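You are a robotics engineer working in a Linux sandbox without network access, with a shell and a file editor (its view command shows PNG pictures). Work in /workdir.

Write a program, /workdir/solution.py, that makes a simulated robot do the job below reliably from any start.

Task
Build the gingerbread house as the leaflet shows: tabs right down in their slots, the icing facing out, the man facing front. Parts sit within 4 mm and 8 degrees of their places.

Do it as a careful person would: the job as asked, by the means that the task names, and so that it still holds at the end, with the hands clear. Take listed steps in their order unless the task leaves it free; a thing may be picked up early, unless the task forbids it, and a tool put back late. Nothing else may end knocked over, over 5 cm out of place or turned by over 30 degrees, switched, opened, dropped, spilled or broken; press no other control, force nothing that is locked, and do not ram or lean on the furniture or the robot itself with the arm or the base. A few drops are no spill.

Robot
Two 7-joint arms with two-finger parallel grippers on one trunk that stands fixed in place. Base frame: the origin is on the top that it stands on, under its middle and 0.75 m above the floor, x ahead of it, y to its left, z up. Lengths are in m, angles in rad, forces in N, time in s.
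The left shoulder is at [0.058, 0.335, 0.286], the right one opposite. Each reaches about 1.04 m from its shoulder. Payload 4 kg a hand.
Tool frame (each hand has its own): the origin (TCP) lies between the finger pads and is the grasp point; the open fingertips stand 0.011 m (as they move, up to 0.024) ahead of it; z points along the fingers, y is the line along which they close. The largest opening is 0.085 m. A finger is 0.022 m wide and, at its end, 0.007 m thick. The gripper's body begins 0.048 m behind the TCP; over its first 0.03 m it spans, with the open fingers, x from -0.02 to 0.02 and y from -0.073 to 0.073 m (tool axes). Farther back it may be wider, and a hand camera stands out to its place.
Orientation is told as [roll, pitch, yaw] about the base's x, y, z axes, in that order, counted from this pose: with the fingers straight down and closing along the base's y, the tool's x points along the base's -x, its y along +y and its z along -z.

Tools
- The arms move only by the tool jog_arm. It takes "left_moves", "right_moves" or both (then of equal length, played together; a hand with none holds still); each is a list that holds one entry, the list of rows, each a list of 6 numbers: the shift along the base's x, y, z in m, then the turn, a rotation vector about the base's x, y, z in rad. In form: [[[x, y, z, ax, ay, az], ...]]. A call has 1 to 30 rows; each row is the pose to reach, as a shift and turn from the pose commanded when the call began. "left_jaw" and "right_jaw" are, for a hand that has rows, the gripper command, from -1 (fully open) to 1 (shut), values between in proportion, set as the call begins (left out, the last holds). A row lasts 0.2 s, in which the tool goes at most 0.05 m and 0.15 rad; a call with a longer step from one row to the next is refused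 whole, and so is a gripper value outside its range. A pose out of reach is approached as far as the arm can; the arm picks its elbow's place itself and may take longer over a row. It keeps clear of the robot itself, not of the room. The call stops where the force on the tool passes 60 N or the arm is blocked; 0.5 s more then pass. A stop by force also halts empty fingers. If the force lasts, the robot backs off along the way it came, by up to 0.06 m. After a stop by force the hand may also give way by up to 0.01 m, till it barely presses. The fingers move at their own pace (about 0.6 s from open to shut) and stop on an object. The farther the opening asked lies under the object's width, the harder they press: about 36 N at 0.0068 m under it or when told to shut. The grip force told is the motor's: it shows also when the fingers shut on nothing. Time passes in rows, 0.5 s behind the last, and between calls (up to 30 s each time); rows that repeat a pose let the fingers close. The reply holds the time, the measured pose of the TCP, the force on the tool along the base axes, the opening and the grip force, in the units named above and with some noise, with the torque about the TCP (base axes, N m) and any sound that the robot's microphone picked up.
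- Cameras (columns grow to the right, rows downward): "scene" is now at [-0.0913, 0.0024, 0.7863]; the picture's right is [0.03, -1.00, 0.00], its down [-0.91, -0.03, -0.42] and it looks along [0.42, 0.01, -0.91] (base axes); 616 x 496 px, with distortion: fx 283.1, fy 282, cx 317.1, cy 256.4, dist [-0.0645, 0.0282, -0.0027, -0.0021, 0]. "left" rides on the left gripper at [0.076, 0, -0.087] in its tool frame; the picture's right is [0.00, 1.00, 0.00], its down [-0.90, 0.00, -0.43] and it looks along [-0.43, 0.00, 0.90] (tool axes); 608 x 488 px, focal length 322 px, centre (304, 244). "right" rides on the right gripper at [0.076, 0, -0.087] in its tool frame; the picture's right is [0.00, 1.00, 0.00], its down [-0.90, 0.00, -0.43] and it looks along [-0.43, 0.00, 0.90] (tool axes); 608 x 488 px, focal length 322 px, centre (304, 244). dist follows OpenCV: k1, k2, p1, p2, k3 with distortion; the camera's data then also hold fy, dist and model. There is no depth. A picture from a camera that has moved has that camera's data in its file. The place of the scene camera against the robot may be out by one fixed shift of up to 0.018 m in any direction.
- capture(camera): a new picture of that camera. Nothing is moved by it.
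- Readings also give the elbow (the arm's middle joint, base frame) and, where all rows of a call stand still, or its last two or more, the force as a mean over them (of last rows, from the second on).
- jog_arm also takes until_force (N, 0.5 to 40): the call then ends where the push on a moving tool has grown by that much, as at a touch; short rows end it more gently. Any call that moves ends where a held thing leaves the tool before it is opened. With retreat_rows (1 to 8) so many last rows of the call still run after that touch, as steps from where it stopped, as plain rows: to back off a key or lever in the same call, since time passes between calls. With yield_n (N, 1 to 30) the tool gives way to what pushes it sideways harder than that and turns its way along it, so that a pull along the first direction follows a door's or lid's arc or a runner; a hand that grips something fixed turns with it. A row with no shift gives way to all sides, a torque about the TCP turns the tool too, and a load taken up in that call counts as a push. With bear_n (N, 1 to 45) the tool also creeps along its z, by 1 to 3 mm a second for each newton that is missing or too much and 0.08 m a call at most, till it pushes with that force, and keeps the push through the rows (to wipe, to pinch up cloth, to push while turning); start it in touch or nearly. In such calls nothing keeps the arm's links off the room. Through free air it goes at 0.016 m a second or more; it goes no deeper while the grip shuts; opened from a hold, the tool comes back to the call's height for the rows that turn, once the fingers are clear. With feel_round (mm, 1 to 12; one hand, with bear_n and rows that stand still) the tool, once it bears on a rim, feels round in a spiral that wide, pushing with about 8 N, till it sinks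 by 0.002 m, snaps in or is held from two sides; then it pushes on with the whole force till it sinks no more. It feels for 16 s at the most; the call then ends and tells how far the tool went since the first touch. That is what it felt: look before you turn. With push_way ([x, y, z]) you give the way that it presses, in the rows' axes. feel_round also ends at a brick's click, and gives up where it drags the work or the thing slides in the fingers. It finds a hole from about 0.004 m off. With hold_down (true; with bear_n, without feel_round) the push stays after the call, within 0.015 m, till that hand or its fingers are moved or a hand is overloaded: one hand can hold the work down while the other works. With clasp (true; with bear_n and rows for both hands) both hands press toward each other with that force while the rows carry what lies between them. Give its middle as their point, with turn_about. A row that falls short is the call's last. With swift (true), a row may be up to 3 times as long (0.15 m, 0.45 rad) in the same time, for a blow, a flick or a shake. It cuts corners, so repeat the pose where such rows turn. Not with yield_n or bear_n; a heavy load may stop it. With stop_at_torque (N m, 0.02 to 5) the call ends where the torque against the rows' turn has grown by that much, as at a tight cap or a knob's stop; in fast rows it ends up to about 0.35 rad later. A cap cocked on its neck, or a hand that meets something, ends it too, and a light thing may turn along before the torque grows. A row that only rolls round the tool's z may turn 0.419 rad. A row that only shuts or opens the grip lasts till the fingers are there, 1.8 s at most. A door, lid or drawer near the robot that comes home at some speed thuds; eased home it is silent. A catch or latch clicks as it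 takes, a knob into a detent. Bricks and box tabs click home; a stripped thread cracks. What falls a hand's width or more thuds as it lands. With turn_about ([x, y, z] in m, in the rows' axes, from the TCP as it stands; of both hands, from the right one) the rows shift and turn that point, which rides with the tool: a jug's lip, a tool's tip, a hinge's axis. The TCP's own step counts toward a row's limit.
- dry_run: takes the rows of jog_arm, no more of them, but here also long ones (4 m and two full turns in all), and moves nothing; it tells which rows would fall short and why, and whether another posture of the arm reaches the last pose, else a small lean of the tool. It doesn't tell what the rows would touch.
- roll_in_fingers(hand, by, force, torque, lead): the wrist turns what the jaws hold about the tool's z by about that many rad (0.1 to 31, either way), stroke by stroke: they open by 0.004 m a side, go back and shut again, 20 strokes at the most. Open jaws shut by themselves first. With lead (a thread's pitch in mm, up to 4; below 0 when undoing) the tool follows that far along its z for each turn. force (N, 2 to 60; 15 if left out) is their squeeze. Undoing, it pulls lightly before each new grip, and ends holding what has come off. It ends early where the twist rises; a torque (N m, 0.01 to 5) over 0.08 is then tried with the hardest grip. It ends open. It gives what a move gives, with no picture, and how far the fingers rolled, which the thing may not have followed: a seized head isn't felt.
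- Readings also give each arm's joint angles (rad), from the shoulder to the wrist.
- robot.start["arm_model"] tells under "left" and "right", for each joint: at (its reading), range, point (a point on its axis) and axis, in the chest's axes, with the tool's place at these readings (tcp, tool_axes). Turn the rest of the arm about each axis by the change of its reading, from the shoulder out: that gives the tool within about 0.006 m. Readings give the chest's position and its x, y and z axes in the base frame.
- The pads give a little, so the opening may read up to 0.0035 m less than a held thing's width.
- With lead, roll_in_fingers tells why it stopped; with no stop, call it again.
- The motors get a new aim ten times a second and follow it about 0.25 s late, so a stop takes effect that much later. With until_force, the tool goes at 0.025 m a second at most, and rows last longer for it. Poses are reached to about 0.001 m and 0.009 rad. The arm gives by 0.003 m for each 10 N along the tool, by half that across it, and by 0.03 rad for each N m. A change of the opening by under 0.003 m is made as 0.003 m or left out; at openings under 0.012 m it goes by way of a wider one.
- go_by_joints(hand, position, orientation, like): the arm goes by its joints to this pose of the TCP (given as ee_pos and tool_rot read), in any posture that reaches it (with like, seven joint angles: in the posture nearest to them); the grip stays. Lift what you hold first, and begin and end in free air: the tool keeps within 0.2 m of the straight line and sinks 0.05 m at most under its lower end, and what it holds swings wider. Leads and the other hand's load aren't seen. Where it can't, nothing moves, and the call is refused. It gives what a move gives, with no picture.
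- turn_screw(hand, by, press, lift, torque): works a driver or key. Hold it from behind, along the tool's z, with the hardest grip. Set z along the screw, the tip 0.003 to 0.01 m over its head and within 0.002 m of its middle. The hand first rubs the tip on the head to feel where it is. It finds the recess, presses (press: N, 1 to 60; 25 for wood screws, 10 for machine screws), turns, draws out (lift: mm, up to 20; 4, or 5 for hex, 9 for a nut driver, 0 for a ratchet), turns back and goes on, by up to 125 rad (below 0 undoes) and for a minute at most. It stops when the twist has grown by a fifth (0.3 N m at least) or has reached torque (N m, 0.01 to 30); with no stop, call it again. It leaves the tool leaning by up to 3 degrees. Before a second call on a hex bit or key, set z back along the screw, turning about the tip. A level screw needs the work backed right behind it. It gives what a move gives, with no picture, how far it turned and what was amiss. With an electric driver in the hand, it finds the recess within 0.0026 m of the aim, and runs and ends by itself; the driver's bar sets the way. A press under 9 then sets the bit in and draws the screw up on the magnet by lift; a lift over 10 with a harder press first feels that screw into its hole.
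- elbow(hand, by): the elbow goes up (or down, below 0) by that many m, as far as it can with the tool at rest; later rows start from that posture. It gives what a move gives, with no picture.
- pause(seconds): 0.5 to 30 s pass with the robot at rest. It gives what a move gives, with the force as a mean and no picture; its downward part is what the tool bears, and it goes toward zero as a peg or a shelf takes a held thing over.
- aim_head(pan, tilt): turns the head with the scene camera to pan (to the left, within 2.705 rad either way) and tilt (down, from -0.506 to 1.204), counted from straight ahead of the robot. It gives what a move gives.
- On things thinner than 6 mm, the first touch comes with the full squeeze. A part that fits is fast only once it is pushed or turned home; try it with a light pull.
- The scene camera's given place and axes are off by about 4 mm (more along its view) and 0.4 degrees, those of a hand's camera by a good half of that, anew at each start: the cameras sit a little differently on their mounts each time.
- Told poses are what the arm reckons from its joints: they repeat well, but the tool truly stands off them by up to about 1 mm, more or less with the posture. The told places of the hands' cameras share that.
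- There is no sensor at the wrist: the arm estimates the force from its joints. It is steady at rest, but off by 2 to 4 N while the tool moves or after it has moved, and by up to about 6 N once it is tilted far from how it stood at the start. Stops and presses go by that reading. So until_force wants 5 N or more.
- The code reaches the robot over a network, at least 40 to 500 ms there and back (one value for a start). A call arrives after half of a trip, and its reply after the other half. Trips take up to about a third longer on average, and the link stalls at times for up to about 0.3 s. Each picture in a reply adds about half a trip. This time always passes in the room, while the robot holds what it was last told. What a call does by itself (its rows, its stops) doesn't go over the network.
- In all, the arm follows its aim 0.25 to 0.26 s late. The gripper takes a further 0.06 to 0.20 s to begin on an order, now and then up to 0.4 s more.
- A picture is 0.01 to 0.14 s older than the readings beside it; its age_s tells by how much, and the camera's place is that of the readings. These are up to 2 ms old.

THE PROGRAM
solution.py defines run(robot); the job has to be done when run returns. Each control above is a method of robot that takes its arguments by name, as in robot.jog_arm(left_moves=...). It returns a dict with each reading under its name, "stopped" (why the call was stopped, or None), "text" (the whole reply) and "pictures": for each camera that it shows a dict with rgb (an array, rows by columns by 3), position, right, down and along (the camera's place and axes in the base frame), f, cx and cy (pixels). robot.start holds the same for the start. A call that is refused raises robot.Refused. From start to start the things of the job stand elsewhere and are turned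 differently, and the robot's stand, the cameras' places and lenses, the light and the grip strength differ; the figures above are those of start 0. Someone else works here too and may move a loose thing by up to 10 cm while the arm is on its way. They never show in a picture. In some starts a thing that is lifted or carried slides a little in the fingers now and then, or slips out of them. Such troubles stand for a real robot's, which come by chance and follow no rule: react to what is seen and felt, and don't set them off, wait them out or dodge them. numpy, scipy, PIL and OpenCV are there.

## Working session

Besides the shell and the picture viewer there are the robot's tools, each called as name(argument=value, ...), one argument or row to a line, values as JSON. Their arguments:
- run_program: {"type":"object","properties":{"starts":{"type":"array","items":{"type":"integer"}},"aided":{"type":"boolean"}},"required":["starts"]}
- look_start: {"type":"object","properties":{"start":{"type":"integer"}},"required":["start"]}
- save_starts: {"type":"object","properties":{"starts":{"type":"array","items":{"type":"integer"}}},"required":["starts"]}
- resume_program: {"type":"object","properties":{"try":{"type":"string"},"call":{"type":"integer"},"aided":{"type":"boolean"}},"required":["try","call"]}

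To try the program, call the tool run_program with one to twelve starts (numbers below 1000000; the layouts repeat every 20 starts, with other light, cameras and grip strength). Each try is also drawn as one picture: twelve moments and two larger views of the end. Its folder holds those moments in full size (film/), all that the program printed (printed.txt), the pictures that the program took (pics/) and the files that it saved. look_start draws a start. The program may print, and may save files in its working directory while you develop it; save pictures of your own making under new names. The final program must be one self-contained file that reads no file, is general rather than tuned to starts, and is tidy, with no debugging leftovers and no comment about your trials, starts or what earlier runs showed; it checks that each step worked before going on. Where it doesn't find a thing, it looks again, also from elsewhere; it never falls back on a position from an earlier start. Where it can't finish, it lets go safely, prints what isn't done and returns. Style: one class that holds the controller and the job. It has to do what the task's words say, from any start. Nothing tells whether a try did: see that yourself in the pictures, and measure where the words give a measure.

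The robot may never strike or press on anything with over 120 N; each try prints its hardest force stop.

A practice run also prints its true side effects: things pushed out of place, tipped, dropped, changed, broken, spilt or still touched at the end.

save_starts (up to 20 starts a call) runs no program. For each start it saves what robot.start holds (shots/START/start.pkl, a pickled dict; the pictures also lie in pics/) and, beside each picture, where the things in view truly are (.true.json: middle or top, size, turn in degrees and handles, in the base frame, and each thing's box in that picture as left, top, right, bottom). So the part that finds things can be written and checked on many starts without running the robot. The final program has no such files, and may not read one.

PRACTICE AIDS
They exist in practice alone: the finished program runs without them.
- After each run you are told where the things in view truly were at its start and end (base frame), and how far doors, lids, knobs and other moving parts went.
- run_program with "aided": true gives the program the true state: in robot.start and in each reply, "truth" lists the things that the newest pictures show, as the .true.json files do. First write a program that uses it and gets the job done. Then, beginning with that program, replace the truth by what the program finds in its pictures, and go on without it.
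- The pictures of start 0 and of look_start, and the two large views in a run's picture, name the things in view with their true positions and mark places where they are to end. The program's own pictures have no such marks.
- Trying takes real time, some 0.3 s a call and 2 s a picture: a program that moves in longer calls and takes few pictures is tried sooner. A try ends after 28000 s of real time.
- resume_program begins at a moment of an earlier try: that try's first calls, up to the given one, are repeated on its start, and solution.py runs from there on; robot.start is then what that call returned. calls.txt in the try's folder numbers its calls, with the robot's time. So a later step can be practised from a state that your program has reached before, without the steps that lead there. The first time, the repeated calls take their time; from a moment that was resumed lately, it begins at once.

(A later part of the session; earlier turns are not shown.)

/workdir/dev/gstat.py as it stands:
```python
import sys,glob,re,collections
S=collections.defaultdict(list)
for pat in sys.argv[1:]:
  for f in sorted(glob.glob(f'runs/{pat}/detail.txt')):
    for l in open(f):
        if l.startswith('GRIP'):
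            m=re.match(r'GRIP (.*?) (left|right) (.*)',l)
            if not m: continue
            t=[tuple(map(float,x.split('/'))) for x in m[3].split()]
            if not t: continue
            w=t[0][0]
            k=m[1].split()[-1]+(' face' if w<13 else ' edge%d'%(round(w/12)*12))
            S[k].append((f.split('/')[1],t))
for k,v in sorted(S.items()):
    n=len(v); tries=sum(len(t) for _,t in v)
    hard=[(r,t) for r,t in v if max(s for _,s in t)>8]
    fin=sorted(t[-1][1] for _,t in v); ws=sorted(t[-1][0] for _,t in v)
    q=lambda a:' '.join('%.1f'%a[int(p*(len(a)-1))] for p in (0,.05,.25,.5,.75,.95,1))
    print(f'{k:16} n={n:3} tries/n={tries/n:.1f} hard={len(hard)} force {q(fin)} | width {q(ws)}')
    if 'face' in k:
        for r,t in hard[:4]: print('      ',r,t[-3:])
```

run_program(
  starts=[220,221,222,223,224,225,226,227,228,229,230,231],
)

```text
start 220: the program ran to its end; ended at 705 s after 434 calls; force stops 0; side effects: none; picture: runs/037_start220/film.png
truly, at the start (base frame, m): door gable middle [0.263, -0.143, 0.076], turned 45.0 degrees; window gable middle [0.173, -0.053, 0.076], turned 45.0 degrees; gingerbread wall middle [0.581, 0.204, 0.043], turned 45.0 degrees; gingerbread wall middle [0.507, 0.278, 0.043], turned 45.0 degrees; gingerbread fir middle [0.315, -0.251, 0.054], turned 45.0 degrees; gingerbread fir middle [0.704, 0.152, 0.054], turned 45.0 degrees; gingerbread man middle [0.376, -0.192, 0.05], turned 45.0 degrees; gingerbread roof middle [0.121, -0.197, 0.05], turned 135.0 degrees; gingerbread roof middle [0.646, 0.328, 0.05], turned -45.0 degrees; candy stick middle [0.713, 0.113, 0.02], turned 42.0 degrees; lollipop middle [0.643, 0.092, 0.049], turned 45.0 degrees; lollipop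 middle [0.76, 0.209, 0.049], turned 45.0 degrees; gingerbread leaflet middle [0.235, 0.241, 0.133], turned 45.0 degrees; gingerbread ground middle [0.407, 0.053, 0.019], turned 45.0 degrees; gingerbread work board middle [0.435, 0.032, 0.013], turned 45.0 degrees
truly, at the end (base frame, m): door gable middle [0.427, 0.032, 0.08], turned 45.0 degrees; window gable middle [0.356, 0.104, 0.08], turned -135.0 degrees; gingerbread wall middle [0.354, 0.031, 0.047], turned -45.0 degrees; gingerbread wall middle [0.429, 0.106, 0.047], turned 135.0 degrees; gingerbread fir middle [0.389, -0.06, 0.058], turned 45.0 degrees; gingerbread fir middle [0.52, 0.07, 0.058], turned 45.0 degrees; gingerbread man middle [0.437, -0.029, 0.054], turned 45.0 degrees; gingerbread roof middle [0.421, 0.099, 0.104], turned 135.0 degrees; gingerbread roof middle [0.362, 0.038, 0.104], turned -45.0 degrees; candy stick middle [0.391, 0.069, 0.14], turned -45.0 degrees; lollipop middle [0.458, 0.147, 0.052], turned 45.0 degrees; lollipop middle [0.313, 0.002, 0.052], turned 45.0 degrees; gingerbread ground middle [0.407, 0.053, 0.019], turned 45.0 degrees; gingerbread leaflet middle [0.235, 0.241, 0.133], turned 45.0 degrees; gingerbread work board middle [0.435, 0.032, 0.013], turned 45.0 degrees
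truly, parts that move: coffee mill crank turns from 0 (shut) to 360 (open) degrees: -0 at the start, -0 to -0 on the way, -0 at the end; spinner lid turns from 0 (shut) to 100 (open) degrees: -0 at the start, -0 to -0 on the way, -0 at the end; spinner basket turns from 0 (shut) to 360 (open) degrees: -0 at the start, -0 to -0 on the way, -0 at the end
The house is built.
calls 434 t 704.5 site [406.31  53.03  25.98   0.05   0.05  45.  ]

start 221: the program ran to its end; ended at 779 s after 437 calls; force stops 0; side effects: none; picture: runs/037_start221/film.png
truly, at the start (base frame, m): door gable middle [0.263, -0.143, 0.076], turned 45.0 degrees; window gable middle [0.173, -0.053, 0.076], turned 45.0 degrees; gingerbread wall middle [0.581, 0.204, 0.043], turned 45.0 degrees; gingerbread wall middle [0.507, 0.278, 0.043], turned 45.0 degrees; gingerbread fir middle [0.315, -0.251, 0.054], turned 45.0 degrees; gingerbread fir middle [0.704, 0.152, 0.054], turned 45.0 degrees; gingerbread man middle [0.376, -0.192, 0.05], turned 45.0 degrees; gingerbread roof middle [0.121, -0.197, 0.05], turned 135.0 degrees; gingerbread roof middle [0.646, 0.328, 0.05], turned -45.0 degrees; candy stick middle [0.714, 0.1, 0.02], turned -124.0 degrees; lollipop middle [0.643, 0.092, 0.049], turned 45.0 degrees; lollipop middle [0.76, 0.209, 0.049], turned 45.0 degrees; gingerbread leaflet middle [0.23, 0.237, 0.133], turned 45.0 degrees; gingerbread ground middle [0.407, 0.053, 0.019], turned 45.0 degrees; gingerbread work board middle [0.435, 0.032, 0.013], turned 45.0 degrees
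truly, at the end (base frame, m): door gable middle [0.427, 0.032, 0.08], turned 45.0 degrees; window gable middle [0.356, 0.104, 0.08], turned -135.0 degrees; gingerbread wall middle [0.354, 0.031, 0.047], turned -45.0 degrees; gingerbread wall middle [0.429, 0.106, 0.047], turned 135.0 degrees; gingerbread fir middle [0.39, -0.06, 0.058], turned 45.0 degrees; gingerbread fir middle [0.52, 0.07, 0.058], turned 45.0 degrees; gingerbread man middle [0.438, -0.028, 0.054], turned 45.0 degrees; gingerbread roof middle [0.421, 0.098, 0.104], turned 135.0 degrees; gingerbread roof middle [0.362, 0.037, 0.104], turned -45.0 degrees; candy stick middle [0.392, 0.068, 0.14], turned 135.0 degrees; lollipop middle [0.458, 0.147, 0.052], turned 45.0 degrees; lollipop middle [0.312, 0.001, 0.052], turned 45.0 degrees; gingerbread ground middle [0.407, 0.053, 0.019], turned 45.0 degrees; gingerbread leaflet middle [0.23, 0.237, 0.133], turned 45.0 degrees; gingerbread work board middle [0.435, 0.032, 0.013], turned 45.0 degrees
truly, parts that move: coffee mill crank turns from 0 (shut) to 360 (open) degrees: -0 at the start, -0 to -0 on the way, -0 at the end; spinner lid turns from 0 (shut) to 100 (open) degrees: -0 at the start, -0 to -0 on the way, -0 at the end; spinner basket turns from 0 (shut) to 360 (open) degrees: -0 at the start, -0 to -0 on the way, -0 at the end
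The house is built.
calls 437 t 779.0 site [406.68  53.23  26.52   0.01   0.03  44.97]

start 222: the program ran to its end; ended at 838 s after 406 calls; force stops 0; side effects: none; picture: runs/037_start222/film.png
truly, at the start (base frame, m): door gable middle [0.263, -0.143, 0.076], turned 45.0 degrees; window gable middle [0.173, -0.053, 0.076], turned 45.0 degrees; gingerbread wall middle [0.581, 0.204, 0.043], turned 45.0 degrees; gingerbread wall middle [0.507, 0.278, 0.043], turned 45.0 degrees; gingerbread fir middle [0.315, -0.251, 0.054], turned 45.0 degrees; gingerbread fir middle [0.704, 0.152, 0.054], turned 45.0 degrees; gingerbread man middle [0.376, -0.192, 0.05], turned 45.0 degrees; gingerbread roof middle [0.121, -0.197, 0.05], turned 135.0 degrees; gingerbread roof middle [0.646, 0.328, 0.05], turned -45.0 degrees; candy stick middle [0.214, -0.079, 0.02], turned -145.0 degrees; lollipop middle [0.643, 0.092, 0.049], turned 45.0 degrees; lollipop middle [0.76, 0.209, 0.049], turned 45.0 degrees; gingerbread ground middle [0.407, 0.053, 0.019], turned 45.0 degrees; gingerbread leaflet middle [0.224, 0.232, 0.133], turned 46.0 degrees; gingerbread work board middle [0.435, 0.032, 0.013], turned 45.0 degrees
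truly, at the end (base frame, m): door gable middle [0.428, 0.032, 0.08], turned 45.0 degrees; window gable middle [0.356, 0.104, 0.08], turned -135.0 degrees; gingerbread wall middle [0.354, 0.031, 0.047], turned -45.0 degrees; gingerbread wall middle [0.429, 0.106, 0.047], turned 135.0 degrees; gingerbread fir middle [0.39, -0.06, 0.058], turned 45.0 degrees; gingerbread fir middle [0.52, 0.07, 0.058], turned 45.0 degrees; gingerbread man middle [0.438, -0.029, 0.054], turned 45.0 degrees; gingerbread roof middle [0.421, 0.098, 0.104], turned 135.0 degrees; gingerbread roof middle [0.362, 0.038, 0.104], turned -45.0 degrees; candy stick middle [0.392, 0.068, 0.14], turned -45.0 degrees; lollipop middle [0.458, 0.147, 0.052], turned 45.0 degrees; lollipop middle [0.313, 0.002, 0.052], turned 45.0 degrees; gingerbread ground middle [0.407, 0.053, 0.019], turned 45.0 degrees; gingerbread leaflet middle [0.224, 0.232, 0.133], turned 46.0 degrees; gingerbread work board middle [0.435, 0.032, 0.013], turned 45.0 degrees
truly, parts that move: coffee mill crank turns from 0 (shut) to 360 (open) degrees: -0 at the start, -0 to -0 on the way, -0 at the end; spinner lid turns from 0 (shut) to 100 (open) degrees: -0 at the start, -0 to -0 on the way, -0 at the end; spinner basket turns from 0 (shut) to 360 (open) degrees: -0 at the start, -0 to -0 on the way, -0 at the end
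The house is built.
calls 406 t 837.5 site [406.54  53.    25.72   0.05   0.05  45.01]

start 223: the program ran to its end; ended at 645 s after 336 calls; force stops 0; side effects: none; picture: runs/037_start223/film.png
truly, at the start (base frame, m): door gable middle [0.263, -0.143, 0.076], turned 45.0 degrees; window gable middle [0.173, -0.053, 0.076], turned 45.0 degrees; gingerbread wall middle [0.581, 0.204, 0.043], turned 45.0 degrees; gingerbread wall middle [0.507, 0.278, 0.043], turned 45.0 degrees; gingerbread fir middle [0.315, -0.251, 0.054], turned 45.0 degrees; gingerbread fir middle [0.704, 0.152, 0.054], turned 45.0 degrees; gingerbread man middle [0.376, -0.192, 0.05], turned 45.0 degrees; gingerbread roof middle [0.121, -0.197, 0.05], turned 135.0 degrees; gingerbread roof middle [0.646, 0.328, 0.05], turned -45.0 degrees; candy stick middle [0.445, -0.102, 0.02], turned 44.0 degrees; lollipop middle [0.643, 0.092, 0.049], turned 45.0 degrees; lollipop middle [0.76, 0.209, 0.049], turned 45.0 degrees; gingerbread leaflet middle [0.23, 0.237, 0.133], turned 45.0 degrees; gingerbread ground middle [0.407, 0.053, 0.019], turned 45.0 degrees; gingerbread work board middle [0.435, 0.032, 0.013], turned 45.0 degrees
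truly, at the end (base frame, m): door gable middle [0.428, 0.032, 0.08], turned 45.0 degrees; window gable middle [0.356, 0.104, 0.08], turned -135.0 degrees; gingerbread wall middle [0.354, 0.031, 0.047], turned -45.0 degrees; gingerbread wall middle [0.429, 0.106, 0.047], turned 135.0 degrees; gingerbread fir middle [0.39, -0.06, 0.058], turned 45.0 degrees; gingerbread fir middle [0.52, 0.07, 0.058], turned 45.0 degrees; gingerbread man middle [0.438, -0.029, 0.054], turned 45.0 degrees; gingerbread roof middle [0.421, 0.098, 0.104], turned 135.0 degrees; gingerbread roof middle [0.362, 0.038, 0.104], turned -45.0 degrees; candy stick middle [0.392, 0.069, 0.14], turned 135.0 degrees; lollipop middle [0.459, 0.147, 0.052], turned 45.0 degrees; lollipop middle [0.313, 0.001, 0.052], turned 45.0 degrees; gingerbread ground middle [0.407, 0.053, 0.019], turned 45.0 degrees; gingerbread leaflet middle [0.23, 0.237, 0.133], turned 45.0 degrees; gingerbread work board middle [0.435, 0.032, 0.013], turned 45.0 degrees
truly, parts that move: coffee mill crank turns from 0 (shut) to 360 (open) degrees: -0 at the start, -0 to -0 on the way, -0 at the end; spinner lid turns from 0 (shut) to 100 (open) degrees: -0 at the start, -0 to -0 on the way, -0 at the end; spinner basket turns from 0 (shut) to 360 (open) degrees: -0 at the start, -0 to -0 on the way, -0 at the end
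The house is built.
calls 336 t 644.7 site [406.96  53.36  26.14   0.08   0.04  44.98]

start 224: the program ran to its end; ended at 696 s after 366 calls; force stops 0; side effects: none; picture: runs/037_start224/film.png
truly, at the start (base frame, m): door gable middle [0.263, -0.143, 0.076], turned 45.0 degrees; window gable middle [0.173, -0.053, 0.076], turned 45.0 degrees; gingerbread wall middle [0.581, 0.204, 0.043], turned 45.0 degrees; gingerbread wall middle [0.507, 0.278, 0.043], turned 45.0 degrees; gingerbread fir middle [0.315, -0.251, 0.054], turned 45.0 degrees; gingerbread fir middle [0.704, 0.152, 0.054], turned 45.0 degrees; gingerbread man middle [0.376, -0.192, 0.05], turned 45.0 degrees; gingerbread roof middle [0.121, -0.197, 0.05], turned 135.0 degrees; gingerbread roof middle [0.646, 0.328, 0.05], turned -45.0 degrees; candy stick middle [0.566, -0.055, 0.02], turned 30.0 degrees; lollipop middle [0.643, 0.092, 0.049], turned 45.0 degrees; lollipop middle [0.76, 0.209, 0.049], turned 45.0 degrees; gingerbread leaflet middle [0.23, 0.237, 0.133], turned 45.0 degrees; gingerbread ground middle [0.407, 0.053, 0.019], turned 45.0 degrees; gingerbread work board middle [0.435, 0.032, 0.013], turned 45.0 degrees
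truly, at the end (base frame, m): door gable middle [0.428, 0.032, 0.08], turned 45.0 degrees; window gable middle [0.356, 0.104, 0.08], turned -135.0 degrees; gingerbread wall middle [0.354, 0.032, 0.047], turned -45.0 degrees; gingerbread wall middle [0.429, 0.106, 0.047], turned 135.0 degrees; gingerbread fir middle [0.39, -0.061, 0.058], turned 45.0 degrees; gingerbread fir middle [0.52, 0.07, 0.058], turned 45.0 degrees; gingerbread man middle [0.438, -0.029, 0.054], turned 44.0 degrees; gingerbread roof middle [0.422, 0.098, 0.104], turned 135.0 degrees; gingerbread roof middle [0.362, 0.038, 0.104], turned -45.0 degrees; candy stick middle [0.391, 0.068, 0.14], turned -45.0 degrees; lollipop middle [0.458, 0.147, 0.052], turned 45.0 degrees; lollipop middle [0.312, 0.001, 0.052], turned 45.0 degrees; gingerbread ground middle [0.407, 0.053, 0.019], turned 45.0 degrees; gingerbread leaflet middle [0.23, 0.237, 0.133], turned 45.0 degrees; gingerbread work board middle [0.435, 0.032, 0.013], turned 45.0 degrees
truly, parts that move: coffee mill crank turns from 0 (shut) to 360 (open) degrees: -0 at the start, -0 to -0 on the way, -0 at the end; spinner lid turns from 0 (shut) to 100 (open) degrees: -0 at the start, -0 to -0 on the way, -0 at the end; spinner basket turns from 0 (shut) to 360 (open) degrees: -0 at the start, -0 to -0 on the way, -0 at the end
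The house is built.
calls 366 t 695.5 site [406.3   52.88  26.21  -0.01   0.11  45.02]

start 225: the program ran to its end; ended at 821 s after 485 calls; force stops 0; side effects: none; picture: runs/037_start225/film.png
truly, at the start (base frame, m): door gable middle [0.263, -0.143, 0.076], turned 45.0 degrees; window gable middle [0.173, -0.053, 0.076], turned 45.0 degrees; gingerbread wall middle [0.581, 0.204, 0.043], turned 45.0 degrees; gingerbread wall middle [0.507, 0.278, 0.043], turned 45.0 degrees; gingerbread fir middle [0.315, -0.251, 0.054], turned 45.0 degrees; gingerbread fir middle [0.704, 0.152, 0.054], turned 45.0 degrees; gingerbread man middle [0.376, -0.192, 0.05], turned 45.0 degrees; gingerbread roof middle [0.121, -0.197, 0.05], turned 135.0 degrees; gingerbread roof middle [0.646, 0.328, 0.05], turned -45.0 degrees; candy stick middle [0.498, -0.051, 0.02], turned -134.0 degrees; lollipop middle [0.643, 0.092, 0.049], turned 45.0 degrees; lollipop middle [0.76, 0.209, 0.049], turned 45.0 degrees; gingerbread leaflet middle [0.23, 0.237, 0.133], turned 45.0 degrees; gingerbread ground middle [0.407, 0.053, 0.019], turned 45.0 degrees; gingerbread work board middle [0.435, 0.032, 0.013], turned 45.0 degrees; spinner lid middle [0.503, 0.649, 0.156], turned to -0.0 degrees (shut 0.0, open 100.0)
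truly, at the end (base frame, m): door gable middle [0.428, 0.032, 0.08], turned 45.0 degrees; window gable middle [0.356, 0.104, 0.08], turned -135.0 degrees; gingerbread wall middle [0.354, 0.031, 0.047], turned -45.0 degrees; gingerbread wall middle [0.429, 0.106, 0.047], turned 135.0 degrees; gingerbread fir middle [0.39, -0.06, 0.058], turned 45.0 degrees; gingerbread fir middle [0.52, 0.07, 0.058], turned 45.0 degrees; gingerbread man middle [0.438, -0.029, 0.054], turned 45.0 degrees; gingerbread roof middle [0.422, 0.098, 0.104], turned 135.0 degrees; gingerbread roof middle [0.362, 0.037, 0.104], turned -45.0 degrees; candy stick middle [0.392, 0.068, 0.14], turned 135.0 degrees; lollipop middle [0.459, 0.146, 0.052], turned 45.0 degrees; lollipop middle [0.313, 0.002, 0.052], turned 45.0 degrees; gingerbread ground middle [0.407, 0.053, 0.019], turned 45.0 degrees; gingerbread leaflet middle [0.23, 0.237, 0.133], turned 45.0 degrees; gingerbread work board middle [0.435, 0.032, 0.013], turned 45.0 degrees
truly, parts that move: spinner lid turns from 0 (shut) to 100 (open) degrees: -0 at the start, -0 to -0 on the way, -0 at the end; coffee mill crank turns from 0 (shut) to 360 (open) degrees: -0 at the start, -0 to -0 on the way, -0 at the end; spinner basket turns from 0 (shut) to 360 (open) degrees: -0 at the start, -0 to -0 on the way, -0 at the end
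The house is built.
calls 485 t 820.6 site [407.09  53.3   25.94   0.13   0.05  44.96]

start 226: the program ran to its end; ended at 598 s after 361 calls; force stops 0; side effects: none; picture: runs/037_start226/film.png
truly, at the start (base frame, m): door gable middle [0.263, -0.143, 0.076], turned 45.0 degrees; window gable middle [0.173, -0.053, 0.076], turned 45.0 degrees; gingerbread wall middle [0.581, 0.204, 0.043], turned 45.0 degrees; gingerbread wall middle [0.507, 0.278, 0.043], turned 45.0 degrees; gingerbread fir middle [0.315, -0.251, 0.054], turned 45.0 degrees; gingerbread fir middle [0.704, 0.152, 0.054], turned 45.0 degrees; gingerbread man middle [0.376, -0.192, 0.05], turned 45.0 degrees; gingerbread roof middle [0.121, -0.197, 0.05], turned 135.0 degrees; gingerbread roof middle [0.646, 0.328, 0.05], turned -45.0 degrees; candy stick middle [0.542, -0.097, 0.02], turned 52.0 degrees; lollipop middle [0.643, 0.092, 0.049], turned 45.0 degrees; lollipop middle [0.76, 0.209, 0.049], turned 45.0 degrees; gingerbread leaflet middle [0.23, 0.237, 0.133], turned 45.0 degrees; gingerbread ground middle [0.407, 0.053, 0.019], turned 45.0 degrees; gingerbread work board middle [0.435, 0.032, 0.013], turned 45.0 degrees
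truly, at the end (base frame, m): door gable middle [0.428, 0.032, 0.08], turned 45.0 degrees; window gable middle [0.356, 0.104, 0.08], turned -135.0 degrees; gingerbread wall middle [0.353, 0.031, 0.047], turned -45.0 degrees; gingerbread wall middle [0.429, 0.106, 0.047], turned 135.0 degrees; gingerbread fir middle [0.39, -0.06, 0.058], turned 45.0 degrees; gingerbread fir middle [0.52, 0.07, 0.058], turned 45.0 degrees; gingerbread man middle [0.438, -0.028, 0.054], turned 44.0 degrees; gingerbread roof middle [0.421, 0.099, 0.104], turned 135.0 degrees; gingerbread roof middle [0.362, 0.038, 0.104], turned -45.0 degrees; candy stick middle [0.391, 0.069, 0.14], turned 135.0 degrees; lollipop middle [0.458, 0.147, 0.052], turned 45.0 degrees; lollipop middle [0.312, 0.001, 0.052], turned 44.0 degrees; gingerbread ground middle [0.407, 0.053, 0.019], turned 45.0 degrees; gingerbread leaflet middle [0.23, 0.237, 0.133], turned 45.0 degrees; gingerbread work board middle [0.435, 0.032, 0.013], turned 45.0 degrees
truly, parts that move: coffee mill crank turns from 0 (shut) to 360 (open) degrees: -0 at the start, -0 to -0 on the way, -0 at the end; spinner lid turns from 0 (shut) to 100 (open) degrees: -0 at the start, -0 to -0 on the way, -0 at the end; spinner basket turns from 0 (shut) to 360 (open) degrees: -0 at the start, -0 to -0 on the way, -0 at the end
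The house is built.
calls 361 t 598.0 site [406.1   53.42  25.51   0.22   0.05  44.97]

start 227: the program ran to its end; ended at 801 s after 499 calls; force stops 0; side effects: none; picture: runs/037_start227/film.png
truly, at the start (base frame, m): door gable middle [0.298, -0.107, 0.076], turned 45.0 degrees; window gable middle [0.209, -0.018, 0.076], turned 45.0 degrees; gingerbread wall middle [0.616, 0.239, 0.043], turned 45.0 degrees; gingerbread wall middle [0.542, 0.314, 0.043], turned 45.0 degrees; gingerbread fir middle [0.35, -0.216, 0.054], turned 45.0 degrees; gingerbread fir middle [0.739, 0.187, 0.054], turned 45.0 degrees; gingerbread man middle [0.411, -0.157, 0.05], turned 45.0 degrees; gingerbread roof middle [0.157, -0.162, 0.05], turned 135.0 degrees; gingerbread roof middle [0.681, 0.363, 0.05], turned -45.0 degrees; candy stick middle [0.604, -0.02, 0.02], turned -150.0 degrees; lollipop middle [0.679, 0.127, 0.049], turned 45.0 degrees; lollipop middle [0.796, 0.244, 0.049], turned 45.0 degrees; gingerbread leaflet middle [0.265, 0.272, 0.133], turned 45.0 degrees; gingerbread ground middle [0.442, 0.088, 0.019], turned 45.0 degrees; gingerbread work board middle [0.47, 0.067, 0.013], turned 45.0 degrees
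truly, at the end (base frame, m): door gable middle [0.463, 0.067, 0.08], turned 45.0 degrees; window gable middle [0.391, 0.139, 0.08], turned -135.0 degrees; gingerbread wall middle [0.389, 0.067, 0.047], turned -45.0 degrees; gingerbread wall middle [0.464, 0.141, 0.047], turned 135.0 degrees; gingerbread fir middle [0.425, -0.025, 0.058], turned 45.0 degrees; gingerbread fir middle [0.555, 0.106, 0.058], turned 45.0 degrees; gingerbread man middle [0.473, 0.007, 0.054], turned 45.0 degrees; gingerbread roof middle [0.456, 0.134, 0.104], turned 135.0 degrees; gingerbread roof middle [0.397, 0.073, 0.104], turned -45.0 degrees; candy stick middle [0.427, 0.104, 0.14], turned 135.0 degrees; lollipop middle [0.493, 0.182, 0.052], turned 45.0 degrees; lollipop middle [0.348, 0.036, 0.052], turned 45.0 degrees; gingerbread ground middle [0.442, 0.088, 0.019], turned 45.0 degrees; gingerbread leaflet middle [0.265, 0.272, 0.133], turned 45.0 degrees; gingerbread work board middle [0.47, 0.067, 0.013], turned 45.0 degrees
truly, parts that move: coffee mill crank turns from 0 (shut) to 360 (open) degrees: -0 at the start, -0 to -0 on the way, -0 at the end; spinner lid turns from 0 (shut) to 100 (open) degrees: -0 at the start, -0 to -0 on the way, -0 at the end; spinner basket turns from 0 (shut) to 360 (open) degrees: -0 at the start, -0 to -0 on the way, -0 at the end
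The house is built.
calls 499 t 801.0 site [441.92  88.52  26.4    0.05   0.06  45.03]

start 228: the program ran to its end; ended at 859 s after 483 calls; force stops 0; side effects: none; picture: runs/037_start228/film.png
truly, at the start (base frame, m): door gable middle [0.263, -0.143, 0.076], turned 45.0 degrees; window gable middle [0.173, -0.053, 0.076], turned 45.0 degrees; gingerbread wall middle [0.581, 0.204, 0.043], turned 45.0 degrees; gingerbread wall middle [0.507, 0.278, 0.043], turned 45.0 degrees; gingerbread fir middle [0.315, -0.251, 0.054], turned 45.0 degrees; gingerbread fir middle [0.704, 0.152, 0.054], turned 45.0 degrees; gingerbread man middle [0.376, -0.192, 0.05], turned 45.0 degrees; gingerbread roof middle [0.121, -0.197, 0.05], turned 135.0 degrees; gingerbread roof middle [0.646, 0.328, 0.05], turned -45.0 degrees; candy stick middle [0.524, -0.057, 0.02], turned 45.0 degrees; lollipop middle [0.643, 0.092, 0.049], turned 45.0 degrees; lollipop middle [0.76, 0.209, 0.049], turned 45.0 degrees; gingerbread ground middle [0.407, 0.053, 0.019], turned 45.0 degrees; gingerbread leaflet middle [0.23, 0.237, 0.133], turned 45.0 degrees; gingerbread work board middle [0.435, 0.032, 0.013], turned 45.0 degrees
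truly, at the end (base frame, m): door gable middle [0.428, 0.032, 0.08], turned 45.0 degrees; window gable middle [0.356, 0.104, 0.08], turned -135.0 degrees; gingerbread wall middle [0.354, 0.032, 0.047], turned -45.0 degrees; gingerbread wall middle [0.428, 0.106, 0.047], turned 135.0 degrees; gingerbread fir middle [0.39, -0.06, 0.058], turned 45.0 degrees; gingerbread fir middle [0.52, 0.07, 0.058], turned 45.0 degrees; gingerbread man middle [0.438, -0.028, 0.054], turned 45.0 degrees; gingerbread roof middle [0.421, 0.099, 0.104], turned 135.0 degrees; gingerbread roof middle [0.362, 0.037, 0.104], turned -45.0 degrees; candy stick middle [0.391, 0.068, 0.14], turned -45.0 degrees; lollipop middle [0.458, 0.147, 0.052], turned 45.0 degrees; lollipop middle [0.312, 0.001, 0.052], turned 45.0 degrees; gingerbread ground middle [0.407, 0.053, 0.019], turned 45.0 degrees; gingerbread leaflet middle [0.23, 0.237, 0.133], turned 45.0 degrees; gingerbread work board middle [0.435, 0.032, 0.013], turned 45.0 degrees
truly, parts that move: coffee mill crank turns from 0 (shut) to 360 (open) degrees: -0 at the start, -0 to -0 on the way, -0 at the end; spinner lid turns from 0 (shut) to 100 (open) degrees: -0 at the start, -0 to -0 on the way, -0 at the end; spinner basket turns from 0 (shut) to 360 (open) degrees: -0 at the start, -0 to -0 on the way, -0 at the end
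The house is built.
calls 483 t 858.9 site [406.64  53.26  26.29   0.02   0.05  45.02]

start 229: the program ran to its end; ended at 1003 s after 532 calls; force stops 0; side effects: none; picture: runs/037_start229/film.png
truly, at the start (base frame, m): door gable middle [0.263, -0.143, 0.076], turned 45.0 degrees; window gable middle [0.173, -0.053, 0.076], turned 45.0 degrees; gingerbread wall middle [0.581, 0.204, 0.043], turned 45.0 degrees; gingerbread wall middle [0.507, 0.278, 0.043], turned 45.0 degrees; gingerbread fir middle [0.315, -0.251, 0.054], turned 45.0 degrees; gingerbread fir middle [0.704, 0.152, 0.054], turned 45.0 degrees; gingerbread man middle [0.376, -0.192, 0.05], turned 45.0 degrees; gingerbread roof middle [0.121, -0.197, 0.05], turned 135.0 degrees; gingerbread roof middle [0.646, 0.328, 0.05], turned -45.0 degrees; candy stick middle [0.622, 0.02, 0.02], turned -130.0 degrees; lollipop middle [0.643, 0.092, 0.049], turned 45.0 degrees; lollipop middle [0.76, 0.209, 0.049], turned 45.0 degrees; gingerbread leaflet middle [0.23, 0.237, 0.133], turned 45.0 degrees; gingerbread ground middle [0.407, 0.053, 0.019], turned 45.0 degrees; gingerbread work board middle [0.435, 0.032, 0.013], turned 45.0 degrees
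truly, at the end (base frame, m): door gable middle [0.427, 0.032, 0.08], turned 45.0 degrees; window gable middle [0.355, 0.104, 0.08], turned -135.0 degrees; gingerbread wall middle [0.354, 0.031, 0.047], turned -45.0 degrees; gingerbread wall middle [0.429, 0.106, 0.047], turned 135.0 degrees; gingerbread fir middle [0.39, -0.06, 0.058], turned 45.0 degrees; gingerbread fir middle [0.52, 0.07, 0.058], turned 45.0 degrees; gingerbread man middle [0.438, -0.028, 0.054], turned 45.0 degrees; gingerbread roof middle [0.422, 0.098, 0.104], turned 135.0 degrees; gingerbread roof middle [0.362, 0.037, 0.104], turned -45.0 degrees; candy stick middle [0.392, 0.068, 0.14], turned 135.0 degrees; lollipop middle [0.458, 0.147, 0.052], turned 45.0 degrees; lollipop middle [0.312, 0.001, 0.052], turned 45.0 degrees; gingerbread ground middle [0.407, 0.053, 0.019], turned 45.0 degrees; gingerbread leaflet middle [0.23, 0.237, 0.133], turned 45.0 degrees; gingerbread work board middle [0.435, 0.032, 0.013], turned 45.0 degrees
truly, parts that move: coffee mill crank turns from 0 (shut) to 360 (open) degrees: -0 at the start, -0 to -0 on the way, -0 at the end; spinner lid turns from 0 (shut) to 100 (open) degrees: -0 at the start, -0 to -0 on the way, -0 at the end; spinner basket turns from 0 (shut) to 360 (open) degrees: -0 at the start, -0 to -0 on the way, -0 at the end
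The house is built.
calls 532 t 1002.4 site [406.75  52.83  26.12   0.08   0.12  44.99]

start 230: the program ran to its end; ended at 726 s after 428 calls; force stops 0; side effects: none; picture: runs/037_start230/film.png
truly, at the start (base frame, m): door gable middle [0.263, -0.143, 0.076], turned 45.0 degrees; window gable middle [0.173, -0.053, 0.076], turned 45.0 degrees; gingerbread wall middle [0.581, 0.204, 0.043], turned 45.0 degrees; gingerbread wall middle [0.507, 0.278, 0.043], turned 45.0 degrees; gingerbread fir middle [0.315, -0.251, 0.054], turned 45.0 degrees; gingerbread fir middle [0.704, 0.152, 0.054], turned 45.0 degrees; gingerbread man middle [0.376, -0.192, 0.05], turned 45.0 degrees; gingerbread roof middle [0.121, -0.197, 0.05], turned 135.0 degrees; gingerbread roof middle [0.646, 0.328, 0.05], turned -45.0 degrees; candy stick middle [0.524, -0.057, 0.02], turned 45.0 degrees; lollipop middle [0.643, 0.092, 0.049], turned 45.0 degrees; lollipop middle [0.76, 0.209, 0.049], turned 45.0 degrees; gingerbread ground middle [0.407, 0.053, 0.019], turned 45.0 degrees; gingerbread work board middle [0.435, 0.032, 0.013], turned 45.0 degrees; gingerbread leaflet middle [0.227, 0.239, 0.133], turned 46.0 degrees; spinner lid middle [0.503, 0.649, 0.156], turned to -0.0 degrees (shut 0.0, open 100.0)
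truly, at the end (base frame, m): door gable middle [0.428, 0.032, 0.08], turned 45.0 degrees; window gable middle [0.356, 0.104, 0.08], turned -135.0 degrees; gingerbread wall middle [0.354, 0.031, 0.047], turned -45.0 degrees; gingerbread wall middle [0.428, 0.106, 0.047], turned 135.0 degrees; gingerbread fir middle [0.39, -0.06, 0.058], turned 45.0 degrees; gingerbread fir middle [0.52, 0.07, 0.058], turned 45.0 degrees; gingerbread man middle [0.437, -0.029, 0.054], turned 45.0 degrees; gingerbread roof middle [0.421, 0.099, 0.104], turned 135.0 degrees; gingerbread roof middle [0.362, 0.038, 0.104], turned -45.0 degrees; candy stick middle [0.39, 0.068, 0.14], turned -45.0 degrees; lollipop middle [0.458, 0.147, 0.052], turned 45.0 degrees; lollipop middle [0.313, 0.002, 0.052], turned 45.0 degrees; gingerbread ground middle [0.407, 0.053, 0.019], turned 45.0 degrees; gingerbread leaflet middle [0.227, 0.239, 0.133], turned 46.0 degrees; gingerbread work board middle [0.435, 0.032, 0.013], turned 45.0 degrees
truly, parts that move: spinner lid turns from 0 (shut) to 100 (open) degrees: -0 at the start, -0 to -0 on the way, -0 at the end; coffee mill crank turns from 0 (shut) to 360 (open) degrees: -0 at the start, -0 to -0 on the way, -0 at the end; spinner basket turns from 0 (shut) to 360 (open) degrees: -0 at the start, -0 to -0 on the way, -0 at the end
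The house is built.
calls 428 t 725.4 site [406.49  53.26  26.14   0.04  -0.03  44.88]

start 231: the program ran to its end; ended at 532 s after 283 calls; force stops 0; side effects: none; picture: runs/037_start231/film.png
truly, at the start (base frame, m): door gable middle [0.263, -0.143, 0.076], turned 45.0 degrees; window gable middle [0.173, -0.053, 0.076], turned 45.0 degrees; gingerbread wall middle [0.581, 0.204, 0.043], turned 45.0 degrees; gingerbread wall middle [0.507, 0.278, 0.043], turned 45.0 degrees; gingerbread fir middle [0.315, -0.251, 0.054], turned 45.0 degrees; gingerbread fir middle [0.704, 0.152, 0.054], turned 45.0 degrees; gingerbread man middle [0.376, -0.192, 0.05], turned 45.0 degrees; gingerbread roof middle [0.121, -0.197, 0.05], turned 135.0 degrees; gingerbread roof middle [0.646, 0.328, 0.05], turned -45.0 degrees; candy stick middle [0.602, -0.018, 0.02], turned 36.0 degrees; lollipop middle [0.643, 0.092, 0.049], turned 45.0 degrees; lollipop middle [0.76, 0.209, 0.049], turned 45.0 degrees; gingerbread leaflet middle [0.216, 0.221, 0.133], turned 45.0 degrees; gingerbread ground middle [0.407, 0.053, 0.019], turned 45.0 degrees; gingerbread work board middle [0.435, 0.032, 0.013], turned 45.0 degrees
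truly, at the end (base frame, m): door gable middle [0.427, 0.032, 0.08], turned 45.0 degrees; window gable middle [0.356, 0.103, 0.08], turned -135.0 degrees; gingerbread wall middle [0.354, 0.031, 0.047], turned -45.0 degrees; gingerbread wall middle [0.428, 0.106, 0.047], turned 135.0 degrees; gingerbread fir middle [0.39, -0.06, 0.058], turned 45.0 degrees; gingerbread fir middle [0.52, 0.07, 0.058], turned 45.0 degrees; gingerbread man middle [0.437, -0.028, 0.054], turned 45.0 degrees; gingerbread roof middle [0.421, 0.098, 0.104], turned 135.0 degrees; gingerbread roof middle [0.362, 0.037, 0.104], turned -45.0 degrees; candy stick middle [0.392, 0.069, 0.14], turned -45.0 degrees; lollipop middle [0.458, 0.147, 0.052], turned 45.0 degrees; lollipop middle [0.313, 0.001, 0.052], turned 45.0 degrees; gingerbread ground middle [0.407, 0.053, 0.019], turned 45.0 degrees; gingerbread leaflet middle [0.216, 0.221, 0.133], turned 45.0 degrees; gingerbread work board middle [0.435, 0.032, 0.013], turned 45.0 degrees
truly, parts that move: spinner lid turns from 0 (shut) to 100 (open) degrees: -0 at the start, -0 to -0 on the way, -0 at the end; spinner basket turns from 0 (shut) to 360 (open) degrees: -0 at the start, -0 to -0 on the way, -0 at the end; coffee mill crank turns from 0 (shut) to 360 (open) degrees: -0 at the start, -0 to -0 on the way, -0 at the end
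The house is built.
calls 283 t 531.9 site [407.18  52.21  25.18  -0.03   0.07  45.03]
```

```bash
cd /workdir; cp src/b_job.py dev/b_job_037.py; grep -h '!!!' runs/037_*/detail.txt | sort | uniq -c; for d in runs/037_*; do echo -n "$d pinches:"; grep -h ^GRIP $d/detail.txt | awk '{n=0; for(i=1;i<=NF;i++) if ($i ~ /\//) n++; printf " %s%d", substr($2,1,2), n}'; echo; done; echo; for d in runs/037_*; do echo -n "$d "; grep -h "^REVIEW" $d/detail.txt | awk '{ if ($2=="door"||$2=="window"||$2=="candy") printf "%s %s/%s | ", substr($2,1,2),$4,$5; else printf "%s %s/%s | ", substr($2,1,2),$3,$4}'; echo; done
```

```text
     12 !!! The house is built.
runs/037_start220 pinches: wi5 do5 wa7 wa7 ro3 ro1 ca1 lo7 lo1 lo1 lo2 lo8 lo1 lo1 lo2 lo7 lo1 lo1 ma1 fi1 fi1
runs/037_start221 pinches: wi6 do6 wa7 wa7 ro3 ro1 ca1 lo7 lo1 lo1 lo9 lo1 lo7 ma2 fi1 fi6
runs/037_start222 pinches: wi1 do6 wa7 wa6 ro3 ro1 ca1 lo5 lo1 lo6 lo1 lo1 lo2 lo9 ma1 fi2 fi6
runs/037_start223 pinches: wi5 do1 wa7 wa1 ro1 ro3 ca1 lo1 lo1 lo1 lo7 ma1 fi2 fi7
runs/037_start224 pinches: wi4 do3 wa4 wa4 ro1 ro5 ca1 lo3 lo1 lo1 lo3 lo4 ma5 fi5 fi5
runs/037_start225 pinches: wi1 do5 wa1 wa6 ro3 ro1 ca1 lo1 lo1 lo2 lo7 lo1 lo1 lo1 lo8 lo1 lo1 lo2 lo5 ma2 fi2 fi7 lo1 lo1 lo1 lo1 lo2
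runs/037_start226 pinches: wi5 do5 wa5 wa5 ro4 ro2 ca1 lo5 lo1 lo5 lo1 lo1 ma3 fi1 fi3
runs/037_start227 pinches: wi1 do6 wa7 wa7 ro3 ro2 ca1 lo7 lo1 lo7 lo1 lo1 lo9 lo1 lo1 lo13 lo1 lo1 lo13 ma2 fi1 fi6
runs/037_start228 pinches: wi4 do5 wa7 wa7 ro3 ro1 ca1 lo7 lo1 lo1 lo2 lo9 lo1 lo3 lo9 lo1 lo1 lo2 lo4 lo1 ma1 fi3 fi7
runs/037_start229 pinches: wi1 do5 wa7 wa7 ro3 ro1 ca1 lo7 lo1 lo1 lo1 lo5 lo1 lo1 lo7 lo1 lo1 lo9 lo1 lo13 lo1 lo12 ma6 fi1 fi5
runs/037_start230 pinches: wi5 do5 wa7 wa7 ro3 ro1 ca1 lo7 lo1 lo1 lo9 lo1 lo1 lo7 lo1 lo1 ma3 fi1 fi6
runs/037_start231 pinches: wi1 do1 wa7 wa1 ro1 ro3 ca1 lo1 lo1 ma1 fi1 fi1

runs/037_start220 do 0.5/0.4 | wi 0.3/0.2 | wa 0.1/0.0 | wa 1.0/1.0 | ro 1.5/0.3 | ro 0.7/0.4 | fi 1.0/1.1 | fi 0.6/0.8 | ma 0.4/0.5 | lo 0.7/0.4 | lo 0.5/0.6 | ca 0.6/0.1 | 
runs/037_start221 do 0.8/0.6 | wi 0.8/0.5 | wa 0.8/0.5 | wa 0.2/0.8 | ro 1.7/0.4 | ro 0.7/0.4 | fi 0.9/1.2 | fi 0.8/0.6 | ma 0.7/0.7 | lo 0.4/0.4 | lo 0.8/0.5 | ca 1.0/0.1 | 
runs/037_start222 do 0.5/0.5 | wi 0.6/0.5 | wa 0.2/0.4 | wa 0.9/0.4 | ro 1.3/0.3 | ro 1.0/0.6 | fi 0.6/0.9 | fi 1.2/0.4 | ma 0.5/0.4 | lo 0.6/0.6 | lo 0.4/0.2 | ca 0.5/0.2 | 
runs/037_start223 do 0.8/0.1 | wi 0.3/0.5 | wa 0.3/0.2 | wa 0.7/1.1 | ro 1.5/0.3 | ro 0.8/0.6 | fi 0.5/1.1 | fi 1.2/0.3 | ma 0.5/0.4 | lo 0.6/0.4 | lo 0.6/0.3 | ca 0.5/0.3 | 
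runs/037_start224 do 0.7/0.3 | wi 0.8/0.7 | wa 0.1/0.2 | wa 0.8/0.9 | ro 1.5/0.4 | ro 1.2/0.5 | fi 0.4/1.0 | fi 1.2/0.4 | ma 0.5/0.7 | lo 0.5/0.5 | lo 0.8/0.4 | ca 0.7/0.1 | 
runs/037_start225 do 0.5/0.3 | wi 0.3/0.1 | wa 0.2/0.8 | wa 0.7/0.6 | ro 1.8/0.3 | ro 0.7/0.6 | fi 0.7/0.5 | fi 0.8/0.6 | ma 0.3/0.5 | lo 3.3/8.9 | lo 0.6/0.5 | ca 0.4/0.3 | 
runs/037_start226 do 0.6/0.4 | wi 0.5/0.1 | wa 0.1/0.6 | wa 0.4/0.4 | ro 1.2/0.3 | ro 1.0/0.5 | fi 0.8/0.7 | fi 1.7/2.2 | ma 0.8/0.9 | lo 0.8/0.4 | lo 0.7/0.9 | ca 0.2/0.4 | 
runs/037_start227 do 0.9/0.6 | wi 0.7/0.2 | wa 0.1/0.1 | wa 0.1/0.7 | ro 1.4/0.3 | ro 0.8/0.3 | fi 0.8/0.9 | fi 1.6/2.2 | ma 0.8/0.5 | lo 0.8/0.6 | lo 0.8/0.6 | ca 0.6/0.2 | 
runs/037_start228 do 0.6/0.3 | wi 0.6/0.3 | wa 0.5/0.3 | wa 1.0/0.4 | ro 1.7/0.3 | ro 0.8/0.5 | fi 1.2/0.8 | fi 0.6/1.0 | ma 0.8/0.6 | lo 0.7/0.6 | lo 0.6/1.0 | ca 0.9/0.4 | 
runs/037_start229 do 0.4/0.2 | wi 0.7/0.5 | wa 0.1/0.1 | wa 1.1/0.9 | ro 1.9/0.3 | ro 0.8/0.5 | fi 0.6/0.8 | fi 1.2/0.4 | ma 0.6/0.6 | lo 0.8/0.5 | lo 0.7/0.4 | ca 0.7/0.2 | 
runs/037_start230 do 0.7/0.2 | wi 0.6/0.6 | wa 0.5/0.4 | wa 0.4/0.7 | ro 1.5/0.3 | ro 1.0/0.5 | fi 0.6/1.6 | fi 1.4/0.5 | ma 0.6/0.5 | lo 0.7/0.5 | lo 0.6/0.9 | ca 1.3/0.3 | 
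runs/037_start231 do 0.8/0.2 | wi 0.4/0.9 | wa 0.6/0.2 | wa 1.0/0.7 | ro 1.6/0.3 | ro 0.9/0.5 | fi 0.7/0.9 | fi 1.1/0.3 | ma 0.7/0.5 | lo 0.6/0.7 | lo 0.5/0.6 | ca 1.1/0.1 | 
```

```bash
cd /workdir; python3 dev/gstat.py "037*" 2>&1 | tail -40 | cut -c1-220; awk 'length>112 {print FILENAME": "FNR": "length}' src/a_vision.py src/b_job.py; df -h /workdir | tail -1
```

```text
fir face         n= 24 tries/n=3.4 hard=0 force 2.2 2.6 3.1 3.7 4.1 4.6 5.8 | width 7.5 7.5 7.5 7.6 7.7 8.1 8.1
gable face       n= 24 tries/n=3.8 hard=2 force 3.2 3.5 4.3 4.7 5.1 5.8 26.0 | width 6.9 7.2 7.5 7.6 7.7 7.7 8.1
       037_start229 [(7.2, 20.0)]
       037_start231 [(6.9, 26.0)]
lollipop face    n=106 tries/n=3.3 hard=1 force 0.9 1.1 1.6 2.6 4.0 4.7 15.4 | width 9.3 9.5 9.6 9.6 9.9 10.0 10.1
       037_start225 [(9.9, 0.0), (9.3, 15.4)]
man edge48       n= 12 tries/n=2.3 hard=0 force 1.6 1.6 1.9 2.0 2.2 2.4 5.6 | width 42.3 42.3 43.1 43.2 43.2 43.6 43.7
roof face        n= 24 tries/n=2.2 hard=0 force 2.9 2.9 3.6 3.8 4.5 4.7 5.6 | width 6.7 6.7 6.7 6.8 6.9 6.9 6.9
stick edge12     n= 12 tries/n=1.0 hard=12 force 13.3 13.3 14.3 17.1 22.3 22.4 24.8 | width 15.5 15.5 15.6 15.9 16.0 16.1 16.1
wall face        n= 24 tries/n=5.8 hard=0 force 3.1 3.1 3.6 4.1 4.6 4.8 5.7 | width 7.5 7.5 7.5 7.6 7.7 7.7 8.1
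src/a_vision.py: 297: 121
src/b_job.py: 163: 117
src/b_job.py: 218: 114
src/b_job.py: 293: 119
src/b_job.py: 358: 113
src/b_job.py: 396: 113
src/b_job.py: 410: 123
src/b_job.py: 477: 123
src/b_job.py: 771: 118
src/b_job.py: 848: 118
src/b_job.py: 886: 117
src/b_job.py: 916: 113
/dev/vda        252G  7.7G   74G  10% /
```

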